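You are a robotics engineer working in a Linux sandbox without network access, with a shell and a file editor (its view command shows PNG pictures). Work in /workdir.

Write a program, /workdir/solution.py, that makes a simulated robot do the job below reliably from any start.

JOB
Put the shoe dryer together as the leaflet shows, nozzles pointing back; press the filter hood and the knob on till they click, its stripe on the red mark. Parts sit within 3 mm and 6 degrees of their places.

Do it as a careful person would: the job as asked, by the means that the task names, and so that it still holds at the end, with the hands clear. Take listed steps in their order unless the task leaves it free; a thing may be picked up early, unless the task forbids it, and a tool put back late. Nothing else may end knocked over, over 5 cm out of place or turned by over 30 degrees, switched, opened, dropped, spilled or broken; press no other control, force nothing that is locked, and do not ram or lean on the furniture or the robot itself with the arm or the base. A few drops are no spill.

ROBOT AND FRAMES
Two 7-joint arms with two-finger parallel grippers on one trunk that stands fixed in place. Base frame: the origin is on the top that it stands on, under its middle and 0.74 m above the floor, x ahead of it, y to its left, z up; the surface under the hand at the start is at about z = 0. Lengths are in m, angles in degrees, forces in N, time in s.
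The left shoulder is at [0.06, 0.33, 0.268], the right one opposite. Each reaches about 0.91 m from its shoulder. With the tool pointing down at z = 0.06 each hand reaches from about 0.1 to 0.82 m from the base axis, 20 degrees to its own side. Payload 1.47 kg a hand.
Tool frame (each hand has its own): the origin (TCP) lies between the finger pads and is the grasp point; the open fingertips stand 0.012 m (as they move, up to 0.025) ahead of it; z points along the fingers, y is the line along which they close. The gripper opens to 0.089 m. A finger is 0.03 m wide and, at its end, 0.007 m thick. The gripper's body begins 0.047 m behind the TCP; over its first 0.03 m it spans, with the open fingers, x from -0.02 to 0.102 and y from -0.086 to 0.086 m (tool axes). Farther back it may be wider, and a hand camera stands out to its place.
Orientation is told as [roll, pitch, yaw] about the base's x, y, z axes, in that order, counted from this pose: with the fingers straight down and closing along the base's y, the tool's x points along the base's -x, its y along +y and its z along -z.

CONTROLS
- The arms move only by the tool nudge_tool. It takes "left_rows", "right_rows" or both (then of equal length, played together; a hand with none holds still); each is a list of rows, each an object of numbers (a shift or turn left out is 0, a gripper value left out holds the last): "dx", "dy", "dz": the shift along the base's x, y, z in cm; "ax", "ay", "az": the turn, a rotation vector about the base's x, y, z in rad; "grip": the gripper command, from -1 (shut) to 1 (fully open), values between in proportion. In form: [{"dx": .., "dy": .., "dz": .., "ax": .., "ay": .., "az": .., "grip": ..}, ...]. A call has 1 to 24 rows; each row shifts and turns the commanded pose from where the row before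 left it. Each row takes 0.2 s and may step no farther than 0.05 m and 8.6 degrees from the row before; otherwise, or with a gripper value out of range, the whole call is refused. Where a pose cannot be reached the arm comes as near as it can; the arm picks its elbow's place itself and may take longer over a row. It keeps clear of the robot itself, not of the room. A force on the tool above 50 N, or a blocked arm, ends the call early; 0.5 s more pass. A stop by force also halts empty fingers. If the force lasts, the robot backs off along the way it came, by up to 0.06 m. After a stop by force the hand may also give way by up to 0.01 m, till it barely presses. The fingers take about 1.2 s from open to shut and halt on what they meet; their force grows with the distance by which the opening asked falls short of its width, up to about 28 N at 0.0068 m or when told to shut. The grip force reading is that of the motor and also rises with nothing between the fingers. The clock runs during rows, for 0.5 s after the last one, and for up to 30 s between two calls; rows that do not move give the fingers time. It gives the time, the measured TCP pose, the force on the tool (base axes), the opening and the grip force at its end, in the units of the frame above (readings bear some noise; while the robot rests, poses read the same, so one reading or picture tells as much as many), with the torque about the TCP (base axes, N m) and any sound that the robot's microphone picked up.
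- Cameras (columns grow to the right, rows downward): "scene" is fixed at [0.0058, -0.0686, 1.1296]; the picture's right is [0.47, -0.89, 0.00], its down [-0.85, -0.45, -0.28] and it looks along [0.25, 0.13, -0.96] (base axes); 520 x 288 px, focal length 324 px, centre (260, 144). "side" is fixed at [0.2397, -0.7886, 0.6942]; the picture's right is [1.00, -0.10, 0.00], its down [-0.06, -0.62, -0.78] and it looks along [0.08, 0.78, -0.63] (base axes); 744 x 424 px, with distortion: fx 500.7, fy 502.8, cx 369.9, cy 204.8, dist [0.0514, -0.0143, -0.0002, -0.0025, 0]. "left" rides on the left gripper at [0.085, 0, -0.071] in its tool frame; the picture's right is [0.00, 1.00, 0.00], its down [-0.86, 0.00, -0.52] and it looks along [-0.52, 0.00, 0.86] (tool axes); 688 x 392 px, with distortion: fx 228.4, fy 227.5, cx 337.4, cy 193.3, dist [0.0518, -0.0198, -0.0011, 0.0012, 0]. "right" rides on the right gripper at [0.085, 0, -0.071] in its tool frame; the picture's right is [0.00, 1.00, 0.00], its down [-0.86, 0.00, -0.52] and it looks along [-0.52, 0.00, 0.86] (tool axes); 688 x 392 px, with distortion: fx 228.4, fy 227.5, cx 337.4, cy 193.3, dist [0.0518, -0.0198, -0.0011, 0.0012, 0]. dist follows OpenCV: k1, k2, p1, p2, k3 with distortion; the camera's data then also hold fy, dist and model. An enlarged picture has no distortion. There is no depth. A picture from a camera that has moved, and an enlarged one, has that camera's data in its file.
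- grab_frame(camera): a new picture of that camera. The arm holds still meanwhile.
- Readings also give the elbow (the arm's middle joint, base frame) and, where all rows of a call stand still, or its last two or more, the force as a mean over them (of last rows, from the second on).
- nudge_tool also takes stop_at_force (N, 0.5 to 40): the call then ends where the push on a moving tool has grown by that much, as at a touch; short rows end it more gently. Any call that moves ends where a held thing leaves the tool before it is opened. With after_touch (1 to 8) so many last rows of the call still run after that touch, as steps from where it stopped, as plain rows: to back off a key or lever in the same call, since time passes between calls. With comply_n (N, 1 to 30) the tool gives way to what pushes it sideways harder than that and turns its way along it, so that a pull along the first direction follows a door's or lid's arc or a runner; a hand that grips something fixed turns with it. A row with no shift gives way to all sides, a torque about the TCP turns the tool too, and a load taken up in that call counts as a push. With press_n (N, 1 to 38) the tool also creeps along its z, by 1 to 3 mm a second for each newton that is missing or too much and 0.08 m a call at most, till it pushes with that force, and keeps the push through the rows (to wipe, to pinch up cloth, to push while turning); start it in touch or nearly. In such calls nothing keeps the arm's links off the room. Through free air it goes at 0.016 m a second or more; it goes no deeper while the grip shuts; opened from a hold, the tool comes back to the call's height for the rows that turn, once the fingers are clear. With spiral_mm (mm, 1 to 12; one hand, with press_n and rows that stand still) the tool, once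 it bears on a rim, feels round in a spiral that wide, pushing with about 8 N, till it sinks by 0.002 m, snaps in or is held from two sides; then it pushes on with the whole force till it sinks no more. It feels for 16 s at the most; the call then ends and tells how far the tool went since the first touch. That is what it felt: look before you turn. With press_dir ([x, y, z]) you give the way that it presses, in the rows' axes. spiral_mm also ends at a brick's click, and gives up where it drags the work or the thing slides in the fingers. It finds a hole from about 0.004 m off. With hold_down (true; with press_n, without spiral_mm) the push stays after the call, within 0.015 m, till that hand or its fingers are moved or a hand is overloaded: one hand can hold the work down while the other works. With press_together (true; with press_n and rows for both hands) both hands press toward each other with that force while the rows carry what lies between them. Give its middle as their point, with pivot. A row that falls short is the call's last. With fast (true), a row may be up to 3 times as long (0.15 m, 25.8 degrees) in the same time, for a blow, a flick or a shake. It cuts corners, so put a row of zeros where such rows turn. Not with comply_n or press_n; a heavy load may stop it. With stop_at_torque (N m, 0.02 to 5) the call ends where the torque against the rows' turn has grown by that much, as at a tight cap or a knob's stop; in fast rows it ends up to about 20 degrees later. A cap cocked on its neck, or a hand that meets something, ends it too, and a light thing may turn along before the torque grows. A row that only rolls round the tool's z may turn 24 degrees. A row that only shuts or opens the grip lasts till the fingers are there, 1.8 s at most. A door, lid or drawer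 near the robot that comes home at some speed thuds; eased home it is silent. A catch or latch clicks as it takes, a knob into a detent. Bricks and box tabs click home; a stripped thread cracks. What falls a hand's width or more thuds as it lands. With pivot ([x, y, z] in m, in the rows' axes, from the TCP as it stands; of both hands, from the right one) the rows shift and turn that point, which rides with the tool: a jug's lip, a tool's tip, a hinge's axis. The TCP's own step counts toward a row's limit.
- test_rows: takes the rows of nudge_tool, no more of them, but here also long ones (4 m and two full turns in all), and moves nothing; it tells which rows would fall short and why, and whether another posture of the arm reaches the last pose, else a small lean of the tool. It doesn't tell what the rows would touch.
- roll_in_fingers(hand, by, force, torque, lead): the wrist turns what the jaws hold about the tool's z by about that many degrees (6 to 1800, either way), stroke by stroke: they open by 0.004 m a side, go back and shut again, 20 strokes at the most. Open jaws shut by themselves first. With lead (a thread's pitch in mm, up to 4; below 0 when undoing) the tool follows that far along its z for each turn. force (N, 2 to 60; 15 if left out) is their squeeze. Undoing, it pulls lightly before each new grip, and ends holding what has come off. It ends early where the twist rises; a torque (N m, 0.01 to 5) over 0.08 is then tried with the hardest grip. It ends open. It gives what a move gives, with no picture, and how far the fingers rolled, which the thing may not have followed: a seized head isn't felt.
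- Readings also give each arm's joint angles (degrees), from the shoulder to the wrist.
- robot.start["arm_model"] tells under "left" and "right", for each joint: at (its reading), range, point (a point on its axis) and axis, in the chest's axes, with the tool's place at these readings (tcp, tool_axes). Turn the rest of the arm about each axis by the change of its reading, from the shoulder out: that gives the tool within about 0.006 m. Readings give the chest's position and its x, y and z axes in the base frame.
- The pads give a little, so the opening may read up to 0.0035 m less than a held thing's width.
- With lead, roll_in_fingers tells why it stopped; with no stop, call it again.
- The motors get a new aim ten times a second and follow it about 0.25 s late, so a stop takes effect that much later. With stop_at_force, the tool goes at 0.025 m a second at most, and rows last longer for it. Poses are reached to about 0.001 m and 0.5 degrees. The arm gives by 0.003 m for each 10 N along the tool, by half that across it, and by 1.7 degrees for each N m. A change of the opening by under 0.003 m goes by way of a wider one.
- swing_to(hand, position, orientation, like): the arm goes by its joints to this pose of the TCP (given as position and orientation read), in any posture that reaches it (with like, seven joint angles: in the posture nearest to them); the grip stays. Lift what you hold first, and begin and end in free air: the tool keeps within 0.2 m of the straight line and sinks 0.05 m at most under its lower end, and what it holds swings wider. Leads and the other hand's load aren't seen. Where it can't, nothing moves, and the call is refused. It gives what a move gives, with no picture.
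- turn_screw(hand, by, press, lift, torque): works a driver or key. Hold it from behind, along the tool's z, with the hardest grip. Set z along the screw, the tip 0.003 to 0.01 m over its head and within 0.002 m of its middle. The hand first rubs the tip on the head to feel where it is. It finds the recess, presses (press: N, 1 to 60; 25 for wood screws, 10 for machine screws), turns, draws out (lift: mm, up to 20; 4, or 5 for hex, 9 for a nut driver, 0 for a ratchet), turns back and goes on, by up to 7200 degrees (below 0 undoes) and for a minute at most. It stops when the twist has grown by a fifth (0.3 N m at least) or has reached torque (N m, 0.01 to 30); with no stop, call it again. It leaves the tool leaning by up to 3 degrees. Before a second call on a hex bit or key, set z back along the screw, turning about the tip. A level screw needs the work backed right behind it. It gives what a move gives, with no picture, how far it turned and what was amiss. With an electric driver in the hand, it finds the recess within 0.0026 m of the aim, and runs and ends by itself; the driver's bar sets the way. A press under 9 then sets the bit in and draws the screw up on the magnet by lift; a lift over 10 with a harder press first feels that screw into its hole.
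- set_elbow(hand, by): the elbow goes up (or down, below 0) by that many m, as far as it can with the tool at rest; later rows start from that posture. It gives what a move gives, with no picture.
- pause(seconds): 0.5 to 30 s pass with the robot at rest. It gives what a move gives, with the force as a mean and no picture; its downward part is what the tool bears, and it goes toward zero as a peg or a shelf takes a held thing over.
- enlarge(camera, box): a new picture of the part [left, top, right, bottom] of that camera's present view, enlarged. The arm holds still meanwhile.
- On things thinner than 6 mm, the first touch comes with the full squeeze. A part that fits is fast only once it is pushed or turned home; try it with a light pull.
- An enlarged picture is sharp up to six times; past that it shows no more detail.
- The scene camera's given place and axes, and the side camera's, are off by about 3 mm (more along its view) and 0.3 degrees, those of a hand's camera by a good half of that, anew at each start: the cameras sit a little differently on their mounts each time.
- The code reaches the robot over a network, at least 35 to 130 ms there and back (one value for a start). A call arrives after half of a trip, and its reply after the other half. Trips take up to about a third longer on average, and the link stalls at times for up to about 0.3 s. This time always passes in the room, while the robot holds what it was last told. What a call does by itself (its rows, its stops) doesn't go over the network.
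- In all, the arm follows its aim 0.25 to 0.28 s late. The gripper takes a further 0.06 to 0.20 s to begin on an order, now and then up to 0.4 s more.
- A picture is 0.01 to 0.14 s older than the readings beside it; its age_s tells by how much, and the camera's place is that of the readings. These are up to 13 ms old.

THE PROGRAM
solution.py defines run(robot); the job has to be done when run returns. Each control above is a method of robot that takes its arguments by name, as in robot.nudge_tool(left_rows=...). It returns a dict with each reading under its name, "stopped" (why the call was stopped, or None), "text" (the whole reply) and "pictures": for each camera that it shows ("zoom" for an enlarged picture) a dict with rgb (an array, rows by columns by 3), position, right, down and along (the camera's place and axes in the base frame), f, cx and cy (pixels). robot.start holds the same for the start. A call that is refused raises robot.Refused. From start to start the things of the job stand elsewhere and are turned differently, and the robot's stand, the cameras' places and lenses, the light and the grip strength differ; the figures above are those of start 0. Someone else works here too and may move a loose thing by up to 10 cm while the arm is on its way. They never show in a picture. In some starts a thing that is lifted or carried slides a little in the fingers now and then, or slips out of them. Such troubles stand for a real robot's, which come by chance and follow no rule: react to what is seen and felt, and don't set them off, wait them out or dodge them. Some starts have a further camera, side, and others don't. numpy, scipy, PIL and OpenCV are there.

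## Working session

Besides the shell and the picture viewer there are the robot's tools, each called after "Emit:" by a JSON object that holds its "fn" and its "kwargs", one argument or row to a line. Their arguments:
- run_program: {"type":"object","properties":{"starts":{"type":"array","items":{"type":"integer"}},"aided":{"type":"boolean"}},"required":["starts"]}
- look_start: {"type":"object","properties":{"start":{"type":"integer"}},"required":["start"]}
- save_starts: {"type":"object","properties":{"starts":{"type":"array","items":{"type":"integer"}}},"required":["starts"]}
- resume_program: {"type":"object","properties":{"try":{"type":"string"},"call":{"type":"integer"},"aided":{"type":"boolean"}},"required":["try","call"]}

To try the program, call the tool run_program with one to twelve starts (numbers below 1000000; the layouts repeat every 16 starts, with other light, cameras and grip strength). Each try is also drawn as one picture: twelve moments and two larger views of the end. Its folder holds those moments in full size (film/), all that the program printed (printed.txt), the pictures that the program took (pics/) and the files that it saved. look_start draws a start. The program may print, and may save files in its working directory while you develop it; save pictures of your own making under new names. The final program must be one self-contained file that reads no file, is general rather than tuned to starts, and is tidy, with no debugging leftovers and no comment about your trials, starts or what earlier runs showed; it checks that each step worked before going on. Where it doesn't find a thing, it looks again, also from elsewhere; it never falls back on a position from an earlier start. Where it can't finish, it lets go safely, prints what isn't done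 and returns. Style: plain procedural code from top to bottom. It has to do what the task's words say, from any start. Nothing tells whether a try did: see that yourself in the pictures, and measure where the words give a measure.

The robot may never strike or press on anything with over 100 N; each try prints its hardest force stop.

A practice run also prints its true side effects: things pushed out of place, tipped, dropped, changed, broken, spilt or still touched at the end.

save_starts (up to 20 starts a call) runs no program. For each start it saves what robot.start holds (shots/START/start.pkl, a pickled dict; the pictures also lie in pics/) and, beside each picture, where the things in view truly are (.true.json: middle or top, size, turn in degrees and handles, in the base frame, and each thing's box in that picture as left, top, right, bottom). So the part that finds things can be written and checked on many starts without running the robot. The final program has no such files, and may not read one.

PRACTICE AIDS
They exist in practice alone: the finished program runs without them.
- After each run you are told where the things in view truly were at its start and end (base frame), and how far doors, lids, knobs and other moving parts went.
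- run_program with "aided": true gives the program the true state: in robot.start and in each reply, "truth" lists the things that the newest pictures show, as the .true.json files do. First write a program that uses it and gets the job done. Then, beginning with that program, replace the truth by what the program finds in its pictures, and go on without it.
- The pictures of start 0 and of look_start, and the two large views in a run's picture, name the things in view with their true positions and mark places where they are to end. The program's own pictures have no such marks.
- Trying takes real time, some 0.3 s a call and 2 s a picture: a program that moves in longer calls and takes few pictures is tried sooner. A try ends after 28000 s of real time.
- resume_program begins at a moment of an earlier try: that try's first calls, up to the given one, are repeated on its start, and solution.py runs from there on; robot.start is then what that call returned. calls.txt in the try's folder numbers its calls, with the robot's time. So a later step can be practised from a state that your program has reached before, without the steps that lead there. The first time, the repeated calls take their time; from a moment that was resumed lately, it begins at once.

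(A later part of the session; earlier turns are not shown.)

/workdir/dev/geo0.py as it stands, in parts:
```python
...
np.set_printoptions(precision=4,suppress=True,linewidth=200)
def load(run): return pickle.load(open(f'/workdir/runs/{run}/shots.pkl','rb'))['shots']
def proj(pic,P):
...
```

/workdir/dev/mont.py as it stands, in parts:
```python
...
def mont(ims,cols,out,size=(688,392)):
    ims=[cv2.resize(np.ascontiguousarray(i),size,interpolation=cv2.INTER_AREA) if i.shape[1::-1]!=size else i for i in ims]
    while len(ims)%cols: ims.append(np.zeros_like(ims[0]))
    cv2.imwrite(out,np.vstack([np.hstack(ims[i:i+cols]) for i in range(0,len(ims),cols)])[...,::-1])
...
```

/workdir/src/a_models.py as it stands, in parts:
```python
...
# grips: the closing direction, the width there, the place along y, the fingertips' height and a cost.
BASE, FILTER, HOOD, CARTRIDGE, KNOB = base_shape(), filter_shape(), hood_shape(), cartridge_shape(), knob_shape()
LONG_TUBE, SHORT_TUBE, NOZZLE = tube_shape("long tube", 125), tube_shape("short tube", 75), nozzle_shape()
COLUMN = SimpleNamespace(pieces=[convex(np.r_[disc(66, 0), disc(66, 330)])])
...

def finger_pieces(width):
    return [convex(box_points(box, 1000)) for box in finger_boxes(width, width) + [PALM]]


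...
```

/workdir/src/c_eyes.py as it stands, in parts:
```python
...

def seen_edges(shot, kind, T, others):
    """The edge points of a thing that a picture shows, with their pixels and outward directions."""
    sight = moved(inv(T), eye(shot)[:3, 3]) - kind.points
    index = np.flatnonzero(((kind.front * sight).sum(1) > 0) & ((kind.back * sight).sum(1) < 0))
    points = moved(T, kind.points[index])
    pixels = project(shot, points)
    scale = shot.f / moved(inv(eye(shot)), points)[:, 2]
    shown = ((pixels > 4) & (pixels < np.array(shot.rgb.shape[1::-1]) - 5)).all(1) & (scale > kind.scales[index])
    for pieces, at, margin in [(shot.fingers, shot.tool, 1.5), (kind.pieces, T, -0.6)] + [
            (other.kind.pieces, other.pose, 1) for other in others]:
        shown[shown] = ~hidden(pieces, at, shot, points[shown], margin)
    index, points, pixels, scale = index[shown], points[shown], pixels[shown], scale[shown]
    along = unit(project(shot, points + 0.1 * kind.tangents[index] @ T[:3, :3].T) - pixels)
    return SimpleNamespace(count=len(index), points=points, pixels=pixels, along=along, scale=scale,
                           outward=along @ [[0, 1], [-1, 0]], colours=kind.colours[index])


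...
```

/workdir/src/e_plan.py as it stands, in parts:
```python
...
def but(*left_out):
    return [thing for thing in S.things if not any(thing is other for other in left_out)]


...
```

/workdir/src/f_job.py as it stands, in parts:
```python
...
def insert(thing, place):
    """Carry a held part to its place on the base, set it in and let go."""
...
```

Emit:
{"fn": "run_program", "kwargs": {
  "starts": [4,0,2,3],
  "aided": true
}}

```text
start 4: the program crashed; ended at 118 s after 58 calls; force stops 0; side effects: none; picture: runs/012_start4/film.png
truly, at the start (base frame, m): shoe dryer base middle [0.38, -0.01, 0.038], turned -86.0 degrees; short air tube middle [0.487, 0.274, 0.045], turned -164.0 degrees; shoe nozzle middle [0.394, 0.368, 0.043], turned 45.0 degrees; long air tube middle [0.408, 0.229, 0.07], turned -27.0 degrees; shoe nozzle middle [0.242, 0.231, 0.043], turned -156.0 degrees; long air tube middle [0.193, -0.234, 0.07], turned 143.0 degrees; shoe nozzle middle [0.402, -0.284, 0.043], turned 67.0 degrees; short air tube middle [0.421, -0.423, 0.045], turned 175.0 degrees; shoe nozzle middle [0.27, -0.405, 0.043], turned 48.0 degrees; air filter middle [0.172, -0.016, 0.01], turned 10.0 degrees; scent cartridge middle [0.59, -0.283, 0.02], turned -117.0 degrees; filter hood middle [0.222, 0.095, 0.013], turned 114.0 degrees; timer knob middle [0.172, -0.104, 0.009], turned -174.0 degrees; leaflet middle [0.629, 0.016, 0.133], turned -90.0 degrees
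truly, at the end (base frame, m): shoe dryer base middle [0.38, -0.01, 0.038], turned -86.0 degrees; short air tube middle [0.487, 0.274, 0.045], turned -164.0 degrees; shoe nozzle middle [0.394, 0.368, 0.043], turned 45.0 degrees; long air tube middle [0.408, 0.229, 0.07], turned -27.0 degrees; shoe nozzle middle [0.242, 0.231, 0.043], turned -156.0 degrees; long air tube middle [0.193, -0.234, 0.07], turned 143.0 degrees; shoe nozzle middle [0.402, -0.284, 0.043], turned 67.0 degrees; short air tube middle [0.421, -0.423, 0.045], turned 175.0 degrees; shoe nozzle middle [0.27, -0.405, 0.043], turned 48.0 degrees; air filter middle [0.172, -0.016, 0.01], turned 10.0 degrees; scent cartridge middle [0.59, -0.283, 0.02], turned -117.0 degrees; filter hood middle [0.222, 0.095, 0.013], turned 114.0 degrees; timer knob middle [0.172, -0.104, 0.009], turned -174.0 degrees; leaflet middle [0.629, 0.016, 0.133], turned -90.0 degrees; new brush middle [0.41, -0.515, 0.063], turned 0.0 degrees; end cap middle [0.285, -0.66, 0.095], turned 90.0 degrees
Traceback (most recent call last):
  File "solution.py", line 1222, in run
    calibrate(hand, shots)
    ~~~~~~~~~^^^^^^^^^^^^^
  File "solution.py", line 932, in calibrate
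    shots.append(take_shot(hand, surroundings(S.base.pose, BASE, 5)))
                 ~~~~~~~~~^^^^^^^^^^^^^^^^^^^^^^^^^^^^^^^^^^^^^^^^^^
  File "solution.py", line 408, in take_shot
    shot.opening = opening(hand); dev_shot(shot)  #dev
                                  ~~~~~~~~^^^^^^
  File "solution.py", line 1255, in dev_shot
    keep['things'] = [dict(kind=t.kind.name, pose=t.pose, place=t.place, held=t.held) for t in getattr(S, 'things', [])]
                                                                              ^^^^^^
AttributeError: 'types.SimpleNamespace' object has no attribute 'held'

start 0: the program crashed; ended at 115 s after 57 calls; force stops 0; side effects: none; picture: runs/012_start0/film.png
truly, at the start (base frame, m): shoe dryer base middle [0.27, 0.039, 0.038], turned 135.0 degrees; short air tube middle [0.331, 0.279, 0.045], turned 39.0 degrees; shoe nozzle middle [0.377, 0.424, 0.043], turned 105.0 degrees; long air tube middle [0.322, 0.501, 0.07], turned -103.0 degrees; shoe nozzle middle [0.426, 0.329, 0.043], turned 77.0 degrees; long air tube middle [0.505, -0.238, 0.07], turned -133.0 degrees; shoe nozzle middle [0.267, -0.193, 0.043], turned -116.0 degrees; short air tube middle [0.299, -0.372, 0.045], turned 24.0 degrees; shoe nozzle middle [0.358, -0.229, 0.043], turned -179.0 degrees; air filter middle [0.173, 0.251, 0.01], turned 164.0 degrees; scent cartridge middle [0.244, -0.266, 0.02], turned 31.0 degrees; filter hood middle [0.636, 0.42, 0.013], turned -82.0 degrees; timer knob middle [0.552, -0.307, 0.009], turned 179.0 degrees; leaflet middle [0.62, 0.091, 0.133], turned -91.0 degrees
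truly, at the end (base frame, m): shoe dryer base middle [0.27, 0.039, 0.038], turned 135.0 degrees; short air tube middle [0.331, 0.279, 0.045], turned 39.0 degrees; shoe nozzle middle [0.377, 0.424, 0.043], turned 105.0 degrees; long air tube middle [0.322, 0.501, 0.07], turned -103.0 degrees; shoe nozzle middle [0.426, 0.329, 0.043], turned 77.0 degrees; long air tube middle [0.505, -0.238, 0.07], turned -133.0 degrees; shoe nozzle middle [0.267, -0.193, 0.043], turned -116.0 degrees; short air tube middle [0.299, -0.372, 0.045], turned 24.0 degrees; shoe nozzle middle [0.358, -0.229, 0.043], turned -179.0 degrees; air filter middle [0.173, 0.251, 0.01], turned 164.0 degrees; scent cartridge middle [0.244, -0.266, 0.02], turned 31.0 degrees; filter hood middle [0.636, 0.42, 0.013], turned -82.0 degrees; timer knob middle [0.552, -0.307, 0.009], turned 179.0 degrees; end cap middle [0.285, -0.61, 0.095], turned 90.0 degrees; shaft spacer middle [0.285, -0.63, 0.095], turned 90.0 degrees; new brush middle [0.41, -0.465, 0.063], turned 0.0 degrees
Traceback (most recent call last):
  File "solution.py", line 1222, in run
    calibrate(hand, shots)
    ~~~~~~~~~^^^^^^^^^^^^^
  File "solution.py", line 932, in calibrate
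    shots.append(take_shot(hand, surroundings(S.base.pose, BASE, 5)))
                 ~~~~~~~~~^^^^^^^^^^^^^^^^^^^^^^^^^^^^^^^^^^^^^^^^^^
  File "solution.py", line 408, in take_shot
    shot.opening = opening(hand); dev_shot(shot)  #dev
                                  ~~~~~~~~^^^^^^
  File "solution.py", line 1255, in dev_shot
    keep['things'] = [dict(kind=t.kind.name, pose=t.pose, place=t.place, held=t.held) for t in getattr(S, 'things', [])]
                                                                              ^^^^^^
AttributeError: 'types.SimpleNamespace' object has no attribute 'held'

start 2: the program crashed; ended at 115 s after 58 calls; force stops 0; side effects: none; picture: runs/012_start2/film.png
truly, at the start (base frame, m): shoe dryer base middle [0.35, -0.005, 0.038], turned -90.0 degrees; short air tube middle [0.188, 0.327, 0.045], turned -155.0 degrees; shoe nozzle middle [0.413, 0.348, 0.043], turned -51.0 degrees; long air tube middle [0.52, 0.312, 0.07], turned 88.0 degrees; shoe nozzle middle [0.323, 0.236, 0.043], turned -84.0 degrees; long air tube middle [0.406, -0.302, 0.07], turned -160.0 degrees; shoe nozzle middle [0.166, -0.235, 0.043], turned 141.0 degrees; short air tube middle [0.498, -0.402, 0.045], turned -34.0 degrees; shoe nozzle middle [0.315, -0.398, 0.043], turned 131.0 degrees; air filter middle [0.133, 0.226, 0.01], turned -122.0 degrees; scent cartridge middle [0.469, -0.014, 0.02], turned -96.0 degrees; filter hood middle [0.112, 0.008, 0.013], turned 117.0 degrees; timer knob middle [0.216, -0.067, 0.009], turned 34.0 degrees; leaflet middle [0.615, -0.001, 0.133], turned -85.0 degrees
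truly, at the end (base frame, m): shoe dryer base middle [0.35, -0.005, 0.038], turned -90.0 degrees; short air tube middle [0.188, 0.327, 0.045], turned -155.0 degrees; shoe nozzle middle [0.413, 0.348, 0.043], turned -51.0 degrees; long air tube middle [0.52, 0.312, 0.07], turned 88.0 degrees; shoe nozzle middle [0.323, 0.236, 0.043], turned -84.0 degrees; long air tube middle [0.406, -0.302, 0.07], turned -160.0 degrees; shoe nozzle middle [0.166, -0.235, 0.043], turned 141.0 degrees; short air tube middle [0.498, -0.402, 0.045], turned -34.0 degrees; shoe nozzle middle [0.315, -0.398, 0.043], turned 131.0 degrees; air filter middle [0.133, 0.226, 0.01], turned -122.0 degrees; scent cartridge middle [0.469, -0.014, 0.02], turned -96.0 degrees; filter hood middle [0.112, 0.008, 0.013], turned 117.0 degrees; timer knob middle [0.216, -0.067, 0.009], turned 34.0 degrees; leaflet middle [0.615, -0.001, 0.133], turned -85.0 degrees; new brush middle [0.41, -0.515, 0.063], turned 0.0 degrees; end cap middle [0.285, -0.66, 0.095], turned 90.0 degrees
Traceback (most recent call last):
  File "solution.py", line 1222, in run
    calibrate(hand, shots)
    ~~~~~~~~~^^^^^^^^^^^^^
  File "solution.py", line 932, in calibrate
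    shots.append(take_shot(hand, surroundings(S.base.pose, BASE, 5)))
                 ~~~~~~~~~^^^^^^^^^^^^^^^^^^^^^^^^^^^^^^^^^^^^^^^^^^
  File "solution.py", line 408, in take_shot
    shot.opening = opening(hand); dev_shot(shot)  #dev
                                  ~~~~~~~~^^^^^^
  File "solution.py", line 1255, in dev_shot
    keep['things'] = [dict(kind=t.kind.name, pose=t.pose, place=t.place, held=t.held) for t in getattr(S, 'things', [])]
                                                                              ^^^^^^
AttributeError: 'types.SimpleNamespace' object has no attribute 'held'

start 3: the program crashed; ended at 117 s after 57 calls; force stops 0; side effects: none; picture: runs/012_start3/film.png
truly, at the start (base frame, m): shoe dryer base middle [0.375, 0.022, 0.038], turned -98.0 degrees; short air tube middle [0.325, 0.324, 0.045], turned 175.0 degrees; shoe nozzle middle [0.418, 0.43, 0.043], turned 43.0 degrees; long air tube middle [0.444, 0.255, 0.07], turned 1.0 degrees; shoe nozzle middle [0.33, 0.232, 0.043], turned -80.0 degrees; long air tube middle [0.527, -0.208, 0.07], turned -57.0 degrees; shoe nozzle middle [0.352, -0.272, 0.043], turned -155.0 degrees; short air tube middle [0.244, -0.243, 0.045], turned 141.0 degrees; shoe nozzle middle [0.488, -0.304, 0.043], turned 55.0 degrees; air filter middle [0.209, 0.073, 0.01], turned 121.0 degrees; scent cartridge middle [0.383, -0.404, 0.02], turned -138.0 degrees; filter hood middle [0.193, 0.398, 0.013], turned -134.0 degrees; timer knob middle [0.227, -0.371, 0.009], turned 85.0 degrees; leaflet middle [0.628, 0.077, 0.133], turned -93.0 degrees; new brush middle [0.41, -0.515, 0.063], turned 0.0 degrees; wheel cradle middle [0.41, -0.515, 0.013], turned -90.0 degrees
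truly, at the end (base frame, m): shoe dryer base middle [0.375, 0.022, 0.038], turned -98.0 degrees; short air tube middle [0.325, 0.324, 0.045], turned 175.0 degrees; shoe nozzle middle [0.418, 0.43, 0.043], turned 43.0 degrees; long air tube middle [0.444, 0.255, 0.07], turned 1.0 degrees; shoe nozzle middle [0.33, 0.232, 0.043], turned -80.0 degrees; long air tube middle [0.527, -0.208, 0.07], turned -57.0 degrees; shoe nozzle middle [0.352, -0.272, 0.043], turned -155.0 degrees; short air tube middle [0.244, -0.243, 0.045], turned 141.0 degrees; shoe nozzle middle [0.488, -0.304, 0.043], turned 55.0 degrees; air filter middle [0.209, 0.073, 0.01], turned 121.0 degrees; scent cartridge middle [0.383, -0.404, 0.02], turned -138.0 degrees; filter hood middle [0.193, 0.398, 0.013], turned -134.0 degrees; timer knob middle [0.227, -0.371, 0.009], turned 85.0 degrees; leaflet middle [0.628, 0.077, 0.133], turned -93.0 degrees; new brush middle [0.41, -0.515, 0.063], turned 0.0 degrees; end cap middle [0.285, -0.66, 0.095], turned 90.0 degrees
Traceback (most recent call last):
  File "solution.py", line 1222, in run
    calibrate(hand, shots)
    ~~~~~~~~~^^^^^^^^^^^^^
  File "solution.py", line 932, in calibrate
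    shots.append(take_shot(hand, surroundings(S.base.pose, BASE, 5)))
                 ~~~~~~~~~^^^^^^^^^^^^^^^^^^^^^^^^^^^^^^^^^^^^^^^^^^
  File "solution.py", line 408, in take_shot
    shot.opening = opening(hand); dev_shot(shot)  #dev
                                  ~~~~~~~~^^^^^^
  File "solution.py", line 1255, in dev_shot
    keep['things'] = [dict(kind=t.kind.name, pose=t.pose, place=t.place, held=t.held) for t in getattr(S, 'things', [])]
                                                                              ^^^^^^
AttributeError: 'types.SimpleNamespace' object has no attribute 'held'
```

```bash
cd /workdir && sed -i 's/held=t.held) for t/held=getattr(t, "held", None), hand=t.hand) for t/' src/dev_tools.py && cat > b.sh <<'EOF'
#!/bin/bash
cd /workdir; ./build.sh a_models.py b_arm.py c_eyes.py d_search.py e_plan.py f_job.py; python -m pyflakes solution.py 2>/dev/null | head
EOF
chmod +x b.sh; ./b.sh; grep -h search runs/012_start*/log.txt | cut -c1-200
```

```text
ok 0.3
[54 81s] search base [0.5, 'E(0 0 2|0)', 0.11, 0.1]
[54 81s] search nozzle [0.78, 'E(0 -0 -1|-0)', 0.77, 'E(-2 0 -1|1)', 0.73, 'E(-1 0 -1|-1)', 0.71, 'E(2 -1 -1|1)', 0.15, 0.1, 0.09]
[54 81s] search long tube [0.69, 'E(0 -0 -1|0)', 0.62, 'E(-1 0 -1|-3)', 0.35, 0.35, 0.28, 0.28, 0.24, 0.21, 0.2]
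[54 81s] search short tube [0.7, 'E(1 0 -1|-2)', 0.57, 'E(0 2 -1|-1)', 0.32, 0.3, 0.24, 0.22, 0.22, 0.18, 0.17]
[54 81s] search filter hood [0.75, 'E(-0 1 -1|-0)', 0.29, 0.11, 0.09, 0.09, 0.09, 0.07, 0.06, 0.05, 0.05]
[54 81s] search filter [0.76, 'E(-2 -1 0|3)', 0.26, 0.13, 0.12, 0.1, 0.09, 0.06, 0.05, 0.05, 0.05]
[54 81s] search cartridge [0.78, 'E(1 -1 -0|0)', 0.33]
[54 81s] search knob [0.89, 'E(-1 -0 -0|6)', 0.36, 0.33, 0.32, 0.31, 0.21, 0.19, 0.18, 0.18, 0.14]
[55 81s] search base [0.47, 'E(0 1 2|-0)', 0.13, 0.12]
[55 81s] search nozzle [0.73, 'E(-1 -0 -1|1)', 0.67, 'E(-1 -1 -1|0)', 0.57, 'E(2 0 -1|-1)', 0.53, 'E(1 -0 -1|-2)', 0.16, 0.13, 0.13]
[55 81s] search long tube [0.67, 'E(-0 1 -1|-1)', 0.53, 'E(-0 -3 -1|-11)', 0.39, 0.33, 0.3, 0.29, 0.2, 0.18, 0.11]
[55 81s] search short tube [0.74, 'E(-1 -0 -1|-1)', 0.54, 'E(1 -1 -1|0)', 0.4, 0.3, 0.24, 0.22, 0.22, 0.2, 0.17]
[55 81s] search filter hood [0.71, 'E(1 1 -1|-0)', 0.38, 0.25, 0.11, 0.1, 0.09, 0.08, 0.08, 0.07, 0.05]
[55 81s] search filter [0.85, 'E(0 1 0|-0)', 0.12, 0.09, 0.08, 0.06, 0.06, 0.05, 0.04, 0.02]
[55 81s] search cartridge [0.75, 'E(0 0 -0|7)', 0.28]
[55 81s] search knob [0.87, 'E(1 0 -0|-1)', 0.33, 0.32, 0.31, 0.3, 0.24, 0.24, 0.21, 0.18, 0.17]
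[54 83s] search base [0.5, 'E(-1 1 2|0)', 0.12, 0.1]
[54 83s] search nozzle [0.71, 'E(-3 2 -1|-1)', 0.69, 'E(-0 0 -1|1)', 0.65, 'E(-0 3 -1|0)', 0.65, 'E(-0 3 -1|1)', 0.13, 0.12, 0.11]
[54 83s] search long tube [0.64, 'E(0 1 -1|-2)', 0.62, 'E(1 1 -1|1)', 0.33, 0.3, 0.25, 0.24, 0.24, 0.23, 0.21]
[54 83s] search short tube [0.59, 'E(-1 2 -1|-5)', 0.54, 'E(-0 1 -1|1)', 0.31, 0.31, 0.28, 0.22, 0.21, 0.21, 0.21]
[54 83s] search filter hood [0.48, 'E(-1 2 -1|-0)', 0.33, 0.11, 0.1, 0.1, 0.08, 0.08, 0.08, 0.07, 0.06]
[54 83s] search filter [0.72, 'E(-2 2 0|-4)', 0.24, 0.15, 0.13, 0.11, 0.09, 0.06, 0.06, 0.04, 0.04]
[54 83s] search cartridge [0.78, 'E(-2 1 -0|7)', 0.18]
[54 83s] search knob [0.85, 'E(-1 1 -0|4)', 0.32, 0.3, 0.24, 0.24, 0.23, 0.21, 0.19, 0.17, 0.17]
[55 84s] search base [0.41, 'E(-0 -2 2|0)', 0.11, 0.1]
[55 84s] search nozzle [0.76, 'E(2 -2 -1|-0)', 0.64, 'E(2 -1 -1|-0)', 0.59, 'E(-0 -2 -1|-0)', 0.56, 'E(-2 -0 -1|1)', 0.21, 0.17, 0.11]
[55 84s] search long tube [0.65, 'E(-1 -2 -1|3)', 0.59, 'E(2 -2 -1|-3)', 0.38, 0.32, 0.3, 0.28, 0.2, 0.19, 0.17]
[55 84s] search short tube [0.63, 'E(2 -2 -1|5)', 0.6, 'E(-2 -0 -1|9)', 0.4, 0.29, 0.28, 0.23, 0.22, 0.21, 0.19]
[55 84s] search filter hood [0.49, 'E(-1 -3 -1|1)', 0.19, 0.1, 0.08, 0.08, 0.07, 0.06, 0.05, 0.04, 0.03]
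[55 84s] search filter [0.75, 'E(1 -2 0|-3)', 0.43, 0.3, 0.16, 0.1, 0.07, 0.04, 0.03, 0.0]
[55 84s] search cartridge [0.73, 'E(2 -2 -0|-11)', 0.27, 0.14]
[55 84s] search knob [0.82, 'E(0 -3 -0|8)', 0.33, 0.3, 0.28, 0.27, 0.23, 0.22, 0.2, 0.19, 0.13]
```

Emit:
{"fn": "run_program", "kwargs": {
  "starts": [4],
  "aided": true
}}

```text
start 4: the program ran to its end; ended at 1267 s after 809 calls; force stops 0; side effects: none; picture: runs/013_start4/film.png
truly, at the start (base frame, m): shoe dryer base middle [0.38, -0.01, 0.038], turned -86.0 degrees; short air tube middle [0.487, 0.274, 0.045], turned -164.0 degrees; shoe nozzle middle [0.394, 0.368, 0.043], turned 45.0 degrees; long air tube middle [0.408, 0.229, 0.07], turned -27.0 degrees; shoe nozzle middle [0.242, 0.231, 0.043], turned -156.0 degrees; long air tube middle [0.193, -0.234, 0.07], turned 143.0 degrees; shoe nozzle middle [0.402, -0.284, 0.043], turned 67.0 degrees; short air tube middle [0.421, -0.423, 0.045], turned 175.0 degrees; shoe nozzle middle [0.27, -0.405, 0.043], turned 48.0 degrees; air filter middle [0.172, -0.016, 0.01], turned 10.0 degrees; scent cartridge middle [0.59, -0.283, 0.02], turned -117.0 degrees; filter hood middle [0.222, 0.095, 0.013], turned 114.0 degrees; timer knob middle [0.172, -0.104, 0.009], turned -174.0 degrees; leaflet middle [0.629, 0.016, 0.133], turned -90.0 degrees
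truly, at the end (base frame, m): shoe dryer base middle [0.38, -0.01, 0.038], turned -86.0 degrees; short air tube middle [0.411, 0.11, 0.101], turned 93.0 degrees; shoe nozzle middle [0.335, 0.244, 0.043], turned 111.0 degrees; long air tube middle [0.417, 0.032, 0.126], turned 93.0 degrees; shoe nozzle middle [0.432, 0.111, 0.174], turned -88.0 degrees; long air tube middle [0.423, -0.046, 0.126], turned -86.0 degrees; shoe nozzle middle [0.402, -0.284, 0.043], turned 67.0 degrees; short air tube middle [0.428, -0.124, 0.101], turned 95.0 degrees; shoe nozzle middle [0.449, -0.122, 0.174], turned -85.0 degrees; air filter middle [0.332, 0.075, 0.066], turned -86.0 degrees; scent cartridge middle [0.339, -0.025, 0.076], turned 21.0 degrees; filter hood middle [0.332, 0.075, 0.069], turned 94.0 degrees; timer knob middle [0.345, -0.107, 0.065], turned -85.0 degrees; new brush middle [0.41, -0.515, 0.063], turned 0.0 degrees; end cap middle [0.285, -0.66, 0.095], turned 90.0 degrees; shaft spacer middle [0.285, -0.68, 0.095], turned 90.0 degrees
Trouble: the nozzle doesn't go into its place
Trouble: the base is not to be seen
Trouble: the base is not to be seen
Trouble: the base is not to be seen
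Trouble: the base is not to be seen
Trouble: the base is not to be seen
Not done: 2 x nozzle
```

```bash
cd /workdir; grep -v -e travel -e search runs/013_start4/log.txt | cut -c1-190 | head -150
```

```text
[55 84s] wall 744 found 13
[72 136s] calibrated left 10 [0.49, -0.55, 0.24, 0.18, -0.05, -0.08] E(0 0 2|0) [0.42, 0.65, 0.44, 0.5, 0.33, 0.41, 0.94, 0.72, 0.7, 0.62]
[89 161s] calibrated right 10 [1.02, 1.84, -0.5, -0.09, -0.31, 0.03] E(0 0 2|-0) [0.53, 0.82, 0.54, 0.54, 0.35, 0.46, 0.94, 0.79, 0.76, 0.67]
[93 161s] ==== filter left cost 0.18 lean 0 width 40 final True [172.3 -18. ]
[98 171s] look [-0.1  1.8  1.2] 0.89 770 roomy True E(-0 -0 0|-0)
[103 178s] closed 40.0 22.7 [-0.  -0.1  0.1] 0.87 E(-0 -0 0|-0)
[109 187s] held 0.87 0.9 [ 0.5  0.6  0.4  0.1 -0.2 -0. ] 40.0 E(0 1 -0|0) E(1 1 0|0)
[111 187s] base [-0.4 -0.1  0.1] 0.68 1267 E(0 1 2|0)
[115 195s]    nudge_tool stopped in row 5 (left hand): touch
[115 195s]   lowered off [-0.5 -0.2  0.1] F [0.5, 1.0, 0.3] [-0.03, -0.01, 0.01] 40.0
[116 195s] held 0.89 0.91 [ 0.5  0.4  0.6  0.1 -0.3  0.1] 40.0 E(-0 0 0|0) E(0 -0 1|0)
[116 195s]   seat [-0.4 -0.2  0.1] [ 0.1 -0.1  0.2] False
[117 198s]   open [-0.8, 0.0, -0.2]
[120 199s] base [-0.   0.1  0. ] 0.74 1467 E(0 1 2|0)
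[120 199s] check [ 0.7  0.1  0.6  0.2 -0.4  0.2] 0.94 E(0 0 0|0)
[127 205s] ==== filter hood right cost 7.42 lean -10 width 53 final True [220.9  92.3]
[132 214s] look [ 1.6 -2.5 -0.5] 0.83 672 roomy True E(0 -0 -1|0)
[137 222s] closed 53.0 22.7 [-0.2 -1.  -0.3] 0.85 E(0 0 -1|0)
[143 230s] held 0.83 0.88 [1.  0.2 0.3 0.1 0.  0. ] 53.0 E(1 -1 0|0) E(1 -0 1|0)
[145 230s] base [ 0.3 -0.  -0.1] 0.54 1384 E(0 0 2|0)
[149 238s]    nudge_tool stopped in row 5 (right hand): touch
[149 238s]   lowered off [1.3 0.2 9.6] F [-1.7, -0.6, -0.2] [0.01, -0.02, -0.01] 53.0
[150 241s]    nudge_tool heard: snap | stopped in row 16 (right hand): touch
[150 241s]   pushed off [ 0.2 -0.9  0.2] F [0.8, -0.6, 0.6] [-0.01, 0.09, -0.04] 53.0
[151 241s] held 0.89 0.92 [ 0.9  0.1  0.4  0.   0.1 -0.1] 53.0 E(1 -1 -0|0) E(0 0 0|0)
[151 241s]   seat [ 0.2 -0.9  0.2] [ 0.  -0.   0.2] True
[152 244s]   open [-0.3, 0.2, -0.4]
[155 245s] base [0.1 0.  0. ] 0.66 1870 E(0 0 2|0)
[155 245s] check [ 0.  -0.2  0.6  0.1  0.1  0.1] 0.94 E(0 -0 -1|0)
[159 245s] ==== cartridge right cost 0.26 lean 0 width 25 final True [ 592.2 -284.6]
[165 258s] look [ -1.8   0.6 -17.7] 0.51 118 roomy True E(1 -0 -0|-13)
[170 265s] closed 25.1 22.6 [ 0.  -0.9 -2.6] 0.24 E(0 -0 -0|15)
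[178 277s] held 0.08 0.28 [-1.6 -1.3 -0.2 -0.6  0.9  0.1] 25.1 E(-0 0 0|14) E(1 -1 -0|14)
[180 277s] base [ 0.3  0.4 -0. ] 0.7 1499 E(1 -0 2|0)
[184 286s]    nudge_tool stopped in row 9 (right hand): touch
[184 286s]   lowered off [-0.1 -0.2 -0.1] F [0.5, -0.3, 0.2] [-0.05, -0.01, 0.01] 25.1
[185 286s] held 0.26 0.27 [ 0.1 -0.1  0.1  0.  -0.1  0. ] 25.1 E(1 -0 -0|14) E(1 -0 -0|14)
[185 286s]   seat [ 0.  -0.1 -0.1] [ 0.2 -0.1  0.1] False
[186 288s]   open [0.9, 0.3, 0.5]
[189 289s] base [-0.2 -0.1 -0. ] 0.7 1446 E(1 -0 2|-0)
[189 289s] check [ 0.4  0.1  0.3 -0.2 -0.1 -0.1] 0.53 E(1 -1 -0|13)
[193 289s] ==== knob right cost 0.54 lean 0 width 34 final True [ 172.1 -107. ]
[199 300s] look [-1.1 -2.3 -7.6] 0.8 116 roomy True E(1 -1 -0|-0)
[204 307s] closed 34.3 23.0 [-0.4  0.  -0.3] 0.59 E(1 -1 -0|-1)
[209 314s] held 0.58 0.63 [ 0.3  0.5 -0.2 -0.9  0.5 -0.1] 34.3 E(0 1 -1|-1) E(1 1 -1|-1)
[211 314s] base [-0.2  0.3 -0.1] 0.65 1288 E(1 0 2|-0)
[215 322s]    nudge_tool heard: snap | stopped in row 5 (right hand): touch
[215 322s]   lowered off [-0.3  0.5  0. ] F [-2.4, 0.3, -1.2] [0.1, -0.04, -0.01] 34.3
[216 322s] held 0.48 0.55 [ 1.5  2.6 -2.1  1.  -0.6 -0.1] 34.3 E(0 -0 -0|-1) E(3 -1 -2|-1)
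[216 322s]   seat [-0.4  0.5  0. ] [0.1 0.3 0.1] True
[217 324s]   open [-0.7, 0.2, -0.1]
[220 325s] base [0.1 0.1 0.1] 0.6 1532 E(1 0 2|-0)
[220 325s] check [-0.1  0.3 -0.4 -0.1 -0.1 -0. ] 0.78 E(1 -1 -0|-1)
[224 325s] ==== long tube right cost 2.07 lean -10 width 34 final True [ 195.2 -235.9]
[230 338s] look [ 2.4 -0.4  2.6] 0.7 443 roomy True E(1 -0 -1|-0)
[235 346s] closed 34.1 23.1 [-0.2  0.4 -0.3] 0.55 E(-0 -1 -1|-1)
[241 355s] held 0.66 0.73 [ 0.6  0.1  0.9 -0.3 -0.2  0.2] 34.1 E(0 1 -0|-1) E(1 1 1|-1)
[243 355s] base [-0.2 -0.3  0. ] 0.66 2217 E(1 0 2|-0)
[247 364s]    nudge_tool stopped in row 11 (right hand): touch
[247 364s]   lowered off [0.8 1.1 0.2] F [0.2, 0.2, 0.4] [-0.03, 0.06, 0.0] 34.1
[248 364s] held 0.52 0.65 [ 0.7 -1.1 -0.1 -1.3 -0.3  0.3] 34.1 E(1 0 -0|-0) E(1 -0 -0|0)
[248 364s]   seat [-0.7  0.3  0.1] [-0.4  1.5  0.3] False
[249 366s]   open [-0.2, -0.5, -0.1]
[252 368s] base [0.1 0.3 0. ] 0.71 2281 E(1 0 2|0)
[252 368s] check [-0.1  0.1 -0.8 -0.4 -0.2  0.1] 0.82 E(1 0 -1|0)
[258 374s] ==== long tube left cost 0.24 lean 0 width 34 final True [406.1 226.8]
[262 380s] look [-1.2 -2.8 -1.8] 0.77 434 roomy True E(0 -0 -1|0)
[267 387s] closed 33.9 23.3 [0.9 0.4 6.7] 0.68 E(-1 1 -1|6)
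[273 397s] held 0.72 0.74 [ 0.1  0.3  0.2 -0.1 -0.2 -0.7] 33.9 E(-0 -1 -0|6) E(-0 -1 -0|5)
[275 397s] base [-0.  -0.7  0.1] 0.39 2252 E(0 0 2|0)
[279 405s]    nudge_tool stopped in row 3 (left hand): touch
[279 405s]   lowered off [ 0.5 -0.  17.6] F [0.4, 1.1, 1.4] [0.04, 0.06, 0.03] 33.9
[280 407s]    nudge_tool stopped in row 9 (left hand): touch
[280 407s]   pushed off [ 0.5 -0.1 17.5] F [0.7, 0.7, 0.4] [-0.01, 0.04, 0.05] 33.9
[281 407s] held 0.79 0.81 [ 0.6  1.6 -0.7  0.9 -0.3  0.2] 33.9 E(-0 -1 -0|6) E(0 -1 -1|7)
[281 407s]   seat [ 0.3 -0.1 17.5] [0.  0.1 0.3] False
[283 409s] held 0.77 0.78 [ 0.2  0.3  0.2 -0.1 -0.1 -0.8] 33.9 E(0 -1 -1|6) E(0 -1 -0|5)
[285 409s] base [ 0.1 -0.1 -0. ] 0.37 2276 E(0 -0 2|0)
[288 415s]    nudge_tool stopped in row 8 (left hand): touch
[288 415s]   lowered off [ 0.5  0.1 17.5] F [0.0, 0.3, 0.7] [0.01, 0.01, 0.05] 33.9
[289 417s]    nudge_tool stopped in row 8 (left hand): touch
[289 417s]   pushed off [ 0.9 -0.1 17.5] F [0.3, -0.7, 0.7] [0.01, 0.04, 0.02] 33.9
[290 434s]    nudge_tool the left tool went since the first touch: [0.0003, -0.0002, -0.0022]
[290 434s]   spiral off [ 1.4 -0.7 15.1] F [3.0, 2.9, 8.4] [0.19, -0.27, 0.17] 33.9
[291 434s] held 0.62 0.74 [ 0.7 -2.7  0.4 -1.6 -0.4  0.2] 33.9 E(2 -1 -1|6) E(1 -1 -1|6)
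[291 434s]   seat [ 0.5 -0.9 15.5] [-0.1  0.8  1.9] False
[293 436s] held 0.57 0.7 [-0.8 -1.8  1.  -1.   0.3 -0.7] 33.9 E(1 -1 -1|6) E(0 -1 -0|6)
[295 436s] base [0.1 0.  0.1] 0.38 2328 E(0 -0 2|0)
[299 444s]    nudge_tool stopped in row 3 (left hand): touch
[299 444s]   lowered off [ 0.1 -0.1 16.7] F [0.3, 0.0, 0.9] [0.04, 0.07, 0.02] 33.9
[300 446s]    nudge_tool stopped in row 8 (left hand): touch
[300 446s]   pushed off [ 0.4 -0.3 16.6] F [-0.5, -0.7, 1.2] [0.01, 0.05, 0.01] 33.9
[301 463s]    nudge_tool the left tool went since the first touch: [0.0002, -0.0003, -0.0019]
[301 463s]   spiral off [ 0.6 -0.5 15. ] F [2.2, 1.5, 7.5] [0.21, -0.18, 0.04] 33.9
[302 463s] held 0.69 0.74 [ 0.8 -2.  -0.1 -1.1 -0.4  0.2] 33.9 E(1 -1 -2|6) E(0 -1 -2|6)
[302 463s]   seat [ 2.5  0.1 15.1] [ 0.2 -0.9  1.8] False
[304 465s] held 0.53 0.75 [ 0.  -3.5  1.6 -2.3 -0.1 -0.6] 33.9 E(1 -0 -2|6) E(-0 -0 -0|5)
[306 465s] base [-0.1  0.2 -0.1] 0.39 2220 E(0 0 2|0)
[309 471s]    nudge_tool stopped in row 7 (left hand): touch
[309 471s]   lowered off [ 0.4  0.  17.1] F [0.1, -0.9, 0.6] [0.01, 0.02, 0.0] 33.9
[310 473s]    nudge_tool stopped in row 9 (left hand): touch
[310 473s]   pushed off [ 1.  -0.9 17. ] F [0.0, 0.9, 0.5] [0.01, -0.01, 0.03] 33.9
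[311 484s]    nudge_tool the left tool went since the first touch: [-0.0025, 0.001, -0.0173] | stopped in row 8 (left hand): it sank and bears again, or is held from two sides; the commanded
[311 484s]   spiral off [-1.5  0.3 -0.6] F [-0.6, 0.4, 0.8] [0.02, -0.01, -0.03] 33.9
[312 484s] held 0.61 0.79 [-0.2  3.1 -0.3  1.8  0.2 -0.6] 33.9 E(-0 -0 -1|5) E(1 -0 -2|5)
[312 484s]   seat [ 1.1 -0.8 -1. ] [-0.6 -1.5  3.5] False
[313 486s]   open [0.6, -0.5, 0.0]
[316 488s] base [-0.  -0.3  0. ] 0.4 2294 E(0 0 2|0)
[316 488s] check [-0.1  0.8 -0.2  0.7 -0.  -1.1] 0.75 E(0 -0 -1|1)
[320 488s] ==== short tube left cost 0.33 lean 0 width 48 final True [484.5 273.8]
[325 500s] look [ 3.1 -0.9 -5.1] 0.77 346 roomy True E(1 0 -1|1)
[330 508s] closed 48.0 22.6 [ 0.3 -0.7  2.9] 0.73 E(1 1 -1|4)
[336 521s] held 0.71 0.73 [-0.4  0.4  2.3  0.1 -1.2 -1.8] 48.0 E(0 -1 0|4) E(0 1 2|2)
[338 521s] base [ 0.  -0.2 -0.2] 0.47 750 E(-0 -0 2|-0)
[342 528s]    nudge_tool stopped in row 3 (left hand): touch
[342 528s]   lowered off [ 0.4 -0.3 17.3] F [-0.8, 0.0, 1.3] [-0.04, 0.07, 0.04] 48.0
[343 530s]    nudge_tool stopped in row 7 (left hand): touch
[343 530s]   pushed off [ 0.3 -0.3 17.2] F [0.4, -1.3, 1.7] [-0.02, 0.0, 0.01] 48.0
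[344 530s] held 0.64 0.68 [-2.3  0.3 -0.8  0.2  1.8 -0.2] 48.0 E(0 -1 -0|4) E(0 -0 -1|4)
[344 530s]   seat [ 0.2 -0.5 17.2] [-0.2  0.1 -0.1] False
[346 532s] held 0.71 0.72 [-0.8  0.2  2.2  0.1 -1.2 -1.8] 48.0 E(0 -1 -0|4) E(0 0 2|2)
[348 532s] base [-0.1 -0.4 -0.1] 0.49 748 E(-0 0 2|-0)
[351 538s]    nudge_tool stopped in row 7 (left hand): touch
[351 538s]   lowered off [ 0.6 -0.5 17.3] F [0.5, 0.6, 0.1] [0.03, 0.04, 0.02] 48.0
[352 540s]    nudge_tool stopped in row 7 (left hand): touch
[352 540s]   pushed off [ 0.6 -0.5 17.3] F [0.2, 0.1, 1.1] [0.02, 0.03, 0.0] 48.0
[353 547s]    nudge_tool the left tool went since the first touch: [-0.0008, 0.0, -0.017] | stopped in row 8 (left hand): it sank and bears again, or is held from two sides; the commanded po
[353 547s]   spiral off [ 0.1 -0.6  0. ] F [0.0, -0.2, 0.6] [-0.02, 0.03, 0.0] 48.0
[354 547s] held 0.6 0.61 [-4.4  1.  -2.3  0.8  5.2 -0.2] 48.0 E(-0 -1 -1|4) E(0 -1 -3|4)
[354 547s]   seat [ 0.2 -0.9  0. ] [-0.2 -0.   2.9] False
[355 549s]   open [-0.1, -0.2, -0.6]
[358 551s] base [-0.1  0.8  0.3] 0.43 1008 E(0 0 2|0)
[358 551s] check [-0.9  0.3  0.3  0.1  1.  -0.9] 0.86 E(-0 -0 -1|1)
[364 562s] ==== short tube right cost 10.23 lean -10 width 34 final False [ 422.8 -423.9]
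[371 571s] look [-1.   0.  -4.1] 0.75 364 roomy True E(1 -1 -1|0)
[376 579s] closed 34.0 22.9 [-0.3 -0.6 -8.7] 0.59 E(-0 -1 -1|-8)
[382 588s] held 0.21 0.74 [-0.7 -0.3 -5.6 -0.3  0.   1. ] 34.0 E(1 0 6|-9) E(2 -0 -0|-8)
[386 595s]    nudge_tool stopped in row 4 (right hand): touch
[386 595s]   lowered off [ 0.5  0.7 -0.1] F [-1.1, 0.5, 0.3] [0.03, 0.02, 0.01] 34.0
[387 596s]   open [0.4, -0.1, -1.3]
[392 598s] ==== short tube right cost 0.91 lean 0 width 48 final True [204.6 -21.7]
[398 609s] look [0.8 0.5 7.7] 0.79 347 roomy True E(1 -0 -1|-1)
[403 617s] closed 48.0 22.2 [-0.1 -1.2  0.7] 0.67 E(1 -0 -1|1)
[409 629s] held 0.36 0.77 [ 0.6  0.8 -2.7  0.1 -0.  -0.8] 48.0 E(-1 1 3|1) E(0 1 0|-0)
[411 629s] base [-0.3  0.5 -0.2] 0.71 984 E(1 0 2|-0)
[415 638s]    nudge_tool stopped in row 11 (right hand): touch
[415 638s]   lowered off [-0.2  0.1  0. ] F [-0.8, -0.4, 0.6] [0.02, 0.0, -0.02] 48.0
[416 638s] held 0.72 0.71 [ 1.4 -0.  -0.9  0.  -1.7 -0.2] 48.0 E(-0 1 -1|0) E(-0 1 -2|0)
[416 638s]   seat [-0.   0.1  0. ] [-0.  -0.1  0.3] False
[417 640s]   open [0.7, 0.5, 0.0]
```

```bash
cd /workdir && grep -v -e travel runs/013_start4/log.txt | cut -c1-170 | sed -n '159,235p' | grep -v -e 'touch$' -e ' open '
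```

```text
[420 642s] base [-0.  0.  0.] 0.61 1194 E(1 0 2|0)
[420 642s] check [ 0.8  0.2 -0.1  0.1 -0.6 -0.1] 0.86 E(-0 1 -1|0)
[426 648s] ==== nozzle left cost 2.42 lean 0 width 40 final True [233.  248.2]
[431 656s] look [-1.3 -0.3 -0.2] 0.92 463 roomy True E(0 -1 -1|0)
[436 666s] closed 40.3 22.6 [ 0.  -0.2  0.7] 0.51 E(1 -1 -1|1)
[442 679s] held 0.67 0.71 [ 0.2  0.8 -2.3  0.1 -0.  -0.1] 40.3 E(1 0 -0|1) E(2 0 -3|1)
[444 679s] base [ 0.3 -0.7  0.1] 0.6 1400 E(0 0 2|0)
[444 679s] tube [ 0.   0.6 -1.1] 0.84 282
[448 688s]   lowered off [0.5 0.5 0.2] F [-1.0, -0.5, 0.8] [0.03, -0.01, 0.0] 40.3
[449 688s] held 0.61 0.69 [ 0.2 -1.1 -0.6 -4.3  0.1  0.2] 40.3 E(2 0 -1|1) E(4 0 -3|1)
[449 688s]   seat [0.6 0.3 0.2] [-0.2 -0.1 -0.1] False
[453 692s] base [ 0.2 -0.1 -0. ] 0.6 1361 E(0 -0 2|0)
[453 692s] check [ 0.3  2.3 -1.3  0.3 -0.4 -2.1] 0.89 E(0 -0 -1|2)
[459 697s] ==== nozzle right cost 1.6 lean 0 width 40 final True [ 286.9 -419.5]
[466 706s] look [-0.4  1.1  0.9] 0.92 463 roomy True E(0 -0 -1|0)
[471 714s] closed 40.5 22.3 [-0.2  0.2 -0.1] 0.56 E(0 -0 -1|0)
[479 727s] held 0.47 0.64 [-0.2  1.4 -2.1 -2.7 -0.   0.1] 40.5 E(0 -1 -1|-1) E(3 -0 -4|-0)
[481 727s] base [ 0.1  0.9 -0.1] 0.68 1060 E(1 -0 2|0)
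[481 727s] tube [-0.5  0.4  1.2] 0.83 272
[485 736s]   lowered off [ 2.3 -0.1 -2.4] F [0.2, 0.2, 1.0] [0.05, 0.03, -0.01] 40.5
[486 736s] held 0.56 0.6 [-0.1 -3.6 -0.2 -5.2 -0.  -0. ] 40.5 E(4 0 -3|0) E(4 0 -6|0)
[486 736s]   seat [ 2.2 -0.1 -2.4] [-0.   0.  -0.2] False
[490 740s] base [-0.2  0.  -0. ] 0.65 1145 E(1 0 2|-0)
[490 740s] check [-0.1  1.4 -0.9  0.2 -0.2  0.9] 0.87 E(1 -0 -1|-1)
[496 745s] ==== nozzle left cost 0.06 lean 0 width 40 final True [407.1 353.3]
[501 752s] look [ 1.1 -0.6 -0.3] 0.9 463 roomy True E(-1 0 -1|1)
[506 761s] closed 40.6 22.0 [-1.1  0.3  9.3] 0.69 E(-4 -3 -1|10)
[512 771s] held 0.72 0.74 [ 0.4  0.4 -1.3 -0.3  0.   0. ] 40.6 E(1 5 -1|10) E(1 5 -2|10)
[514 771s] base [ 0.  -0.9  0.1] 0.48 1530 E(0 -0 2|0)
[514 771s] tube [-0.1  0.5  0.1] 0.77 416
[517 776s]   lowered off [ 1.2 -0.6 14. ] F [-0.1, 0.2, 0.9] [0.03, 0.0, 0.03] 40.6
[518 779s]   pushed off [ 1.7 -1.7 13.8] F [-0.8, -0.7, 1.7] [0.01, -0.03, -0.02] 40.0
[519 779s] held 0.71 0.75 [ 0.  -0.4 -1.   0.6  0.  -0.5] 40.0 E(2 5 -1|9) E(1 5 -2|9)
[519 779s]   seat [ 1.9 -1.8 13.8] [-0.2 -0.3  0. ] False
[521 781s] held 0.73 0.76 [-0.1 -0.9 -0.6 -1.6  0.3 -0.4] 40.0 E(1 4 -1|9) E(1 4 -2|9)
[523 781s] base [-0.3 -0.1  0. ] 0.48 1505 E(-0 0 2|0)
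[523 781s] tube [ 0.1  0.5 -0.2] 0.75 434
[526 787s]   lowered off [ 0.3 -0.8 14. ] F [-1.0, -0.1, -0.1] [0.0, -0.03, -0.01] 39.9
[527 790s]   pushed off [ 0.8 -1.  13.7] F [-0.3, -0.2, 0.9] [0.01, 0.0, -0.05] 39.9
[528 807s]    nudge_tool the left tool went since the first touch: [-0.001, 0.0, -0.0002]
[528 807s]   spiral off [-0.2 -1.4 13.3] F [0.5, 0.5, 7.6] [0.12, -0.17, -0.02] 39.9
[529 807s] held 0.69 0.73 [-0.4 -0.8 -0.5 -1.6  0.5 -0.8] 39.9 E(1 5 -0|9) E(1 5 -1|8)
[529 807s]   seat [ 0.4 -1.7 13.3] [-0.4 -0.7 -0.9] False
[531 809s] held 0.75 0.76 [-0.1 -0.6 -0.8 -1.3  0.3 -0.4] 39.9 E(1 5 -1|10) E(2 5 -2|9)
[533 809s] base [0.2 0.3 0. ] 0.49 1497 E(0 0 2|0)
[533 809s] tube [ 0.2 -0.8 -1.2] 0.74 392
[536 814s]   lowered off [-1.  -0.8 13.5] F [0.5, 0.7, 1.0] [-0.02, -0.01, 0.02] 39.9
[537 817s]   pushed off [ 0.9 -1.4 13.6] F [0.5, 0.7, 1.0] [-0.02, -0.04, 0.01] 39.9
[538 834s]    nudge_tool the left tool went since the first touch: [0.0006, 0.0, -0.0003]
[538 834s]   spiral off [ 1.4 -1.3 13.2] F [-1.0, 0.1, 8.5] [0.11, -0.13, 0.01] 39.9
[539 834s] held 0.73 0.73 [-0.1 -1.1  0.2 -3.6  0.8 -0.1] 39.9 E(0 5 -0|10) E(2 4 -2|10)
[539 834s]   seat [ 2.  -1.5 13.2] [-0.2 -0.8  0.9] False
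[541 836s] held 0.74 0.74 [-0.   0.  -0.7 -0.8  0.2 -0.3] 39.9 E(1 4 -1|10) E(1 4 -2|9)
[543 836s] base [-0.  -0.1 -0. ] 0.47 1498 E(0 0 2|0)
[543 836s] tube [ 0.3 -0.4 -0.8] 0.75 386
[546 842s]   lowered off [ 1.9 -0.  13.5] F [-0.7, -0.1, 1.2] [0.03, 0.0, -0.01] 39.9
[547 845s]   pushed off [ 1.7 -0.4 13.3] F [-0.6, 0.5, 1.4] [0.05, -0.04, -0.03] 39.9
[548 862s]    nudge_tool the left tool went since the first touch: [-0.001, 0.0003, -0.0001]
[548 862s]   spiral off [ 1.6 -0.1 13.1] F [0.1, -0.5, 7.5] [0.08, -0.12, -0.01] 39.9
[549 862s] held 0.75 0.75 [-0.1  0.1 -0.5 -1.1  0.3 -0.6] 39.9 E(1 4 -1|9) E(2 4 -2|9)
[549 862s]   seat [ 1.9 -0.5 13.1] [-0.5 -0.3 -0.9] False
[550 864s] TROUBLE the nozzle doesn't go into its place
[555 873s] held 0.7 0.75 [-0.7 -2.4  0.9 -4.7  1.1 -0.6] 39.9 E(1 -5 -2|10) E(0 -5 -2|9)
[559 880s]   lowered off [ 1.4 -0.7 -0.1] F [-0.4, 0.1, 0.9] [0.0, 0.0, -0.01] 39.9
```

```bash
cd /workdir && cat > dev/lib.py <<'EOF'
import sys,pickle,re,time,glob
sys.path.insert(0,'/workdir/dev')
from mont import mont
import numpy as np, cv2
from types import SimpleNamespace
ALL=('a_models.py','b_arm.py','c_eyes.py','d_search.py','e_plan.py','f_job.py')
def source(*files):
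    return ''.join(open('/workdir/src/'+f).read() for f in (files or ALL)+('dev_tools.py',))
def load(run,g):
    d=pickle.load(open(glob.glob(f'/workdir/runs/{run}')[0]+'/shots.pkl','rb'))
    d['shots']=[SimpleNamespace(**s) for s in d['shots']]
    K={k.name:k for k in (g[n] for n in 'BASE FILTER HOOD CARTRIDGE KNOB LONG_TUBE SHORT_TUBE NOZZLE'.split())}
    for s in d['shots']:
        if hasattr(s,'jpg'): s.rgb=np.ascontiguousarray(cv2.imdecode(s.jpg,1)[...,::-1])
        s.smooth={}; s.fingers=g['finger_pieces'](s.opening)
        s.things=[SimpleNamespace(**{**t,'kind':K[t['kind']]}) for t in getattr(s,'things',[])]
    S=g['S']; S.mount_error=d['error']; S.mount=d.get('mount'); S.wall=d.get('wall'); S.failed=[]; S.refuted=[]
    if d.get('clutter') is not None: S.clutter=d['clutter'].astype(np.float32)
    return d
def gam(im,g=0.7):
    return (255*(im/255.)**g).astype(np.uint8)
def true_things(truth,g):
    K={'shoe dryer base':'BASE','short air tube':'SHORT_TUBE','long air tube':'LONG_TUBE','shoe nozzle':'NOZZLE','air filter':'FILTER','scent cartridge':'CARTRIDGE','filter hood':'HOOD','timer knob':'KNOB'}
    out=[]
    for t in truth:
        if t['name'] in K:
            k=g[K[t['name']]]; c=np.array(t['centre'])*1000
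            out.append((k,g['level'](c[0],c[1],round(t['foot_top_z'][0]*1000),t['yaw'])@g['level'](0,-21 if k is g['NOZZLE'] else 0)))
    return out
def err(kind,T,TT,g):
    best=None
    for k,U in TT:
        if k is kind:
            d,w=g['apart'](U,T); a=(w[2]+kind.symmetry/2)%kind.symmetry-kind.symmetry/2
            e=(round(float(np.hypot(*d[:2])),1),round(float(a),1))
            if best is None or e[0]<best[0]: best=e
    return best
def overlay(s,items,g,gamma=0.7,step=1):
    im=gam(s.rgb,gamma).copy()
    for kind,T,others,col in items:
        e=g['seen_edges'](s,kind,T,others)
        for p in e.pixels[::step]: cv2.circle(im,(int(round(p[0]*16)),int(round(p[1]*16))),12,col,-1,cv2.LINE_AA,4)
    cv2.putText(im,f'{s.call} {s.tag}',(5,15),0,0.5,(255,255,0),1)
    return im
EOF
cat > dev/v.py <<'EOF'
from lib import *
exec(source())
d=load(sys.argv[1],globals()); calls=[int(c) for c in sys.argv[2].split(',')]
ims=[]
for c in calls:
    s=min(d['shots'],key=lambda s:abs(s.call-c)); S.things=s.things
    items=[(t.kind,t.pose,but(t),(255,0,255) if t.hand else (0,255,0)) for t in s.things] if len(sys.argv)<4 else []
    ims.append(overlay(s,items,globals()))
mont(ims,2 if len(ims)<7 else 3,'/workdir/pics/m.png')
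EOF
cd dev; python v.py 013_start4 262,267,273,275,371,376
```

```text
(no output)
```

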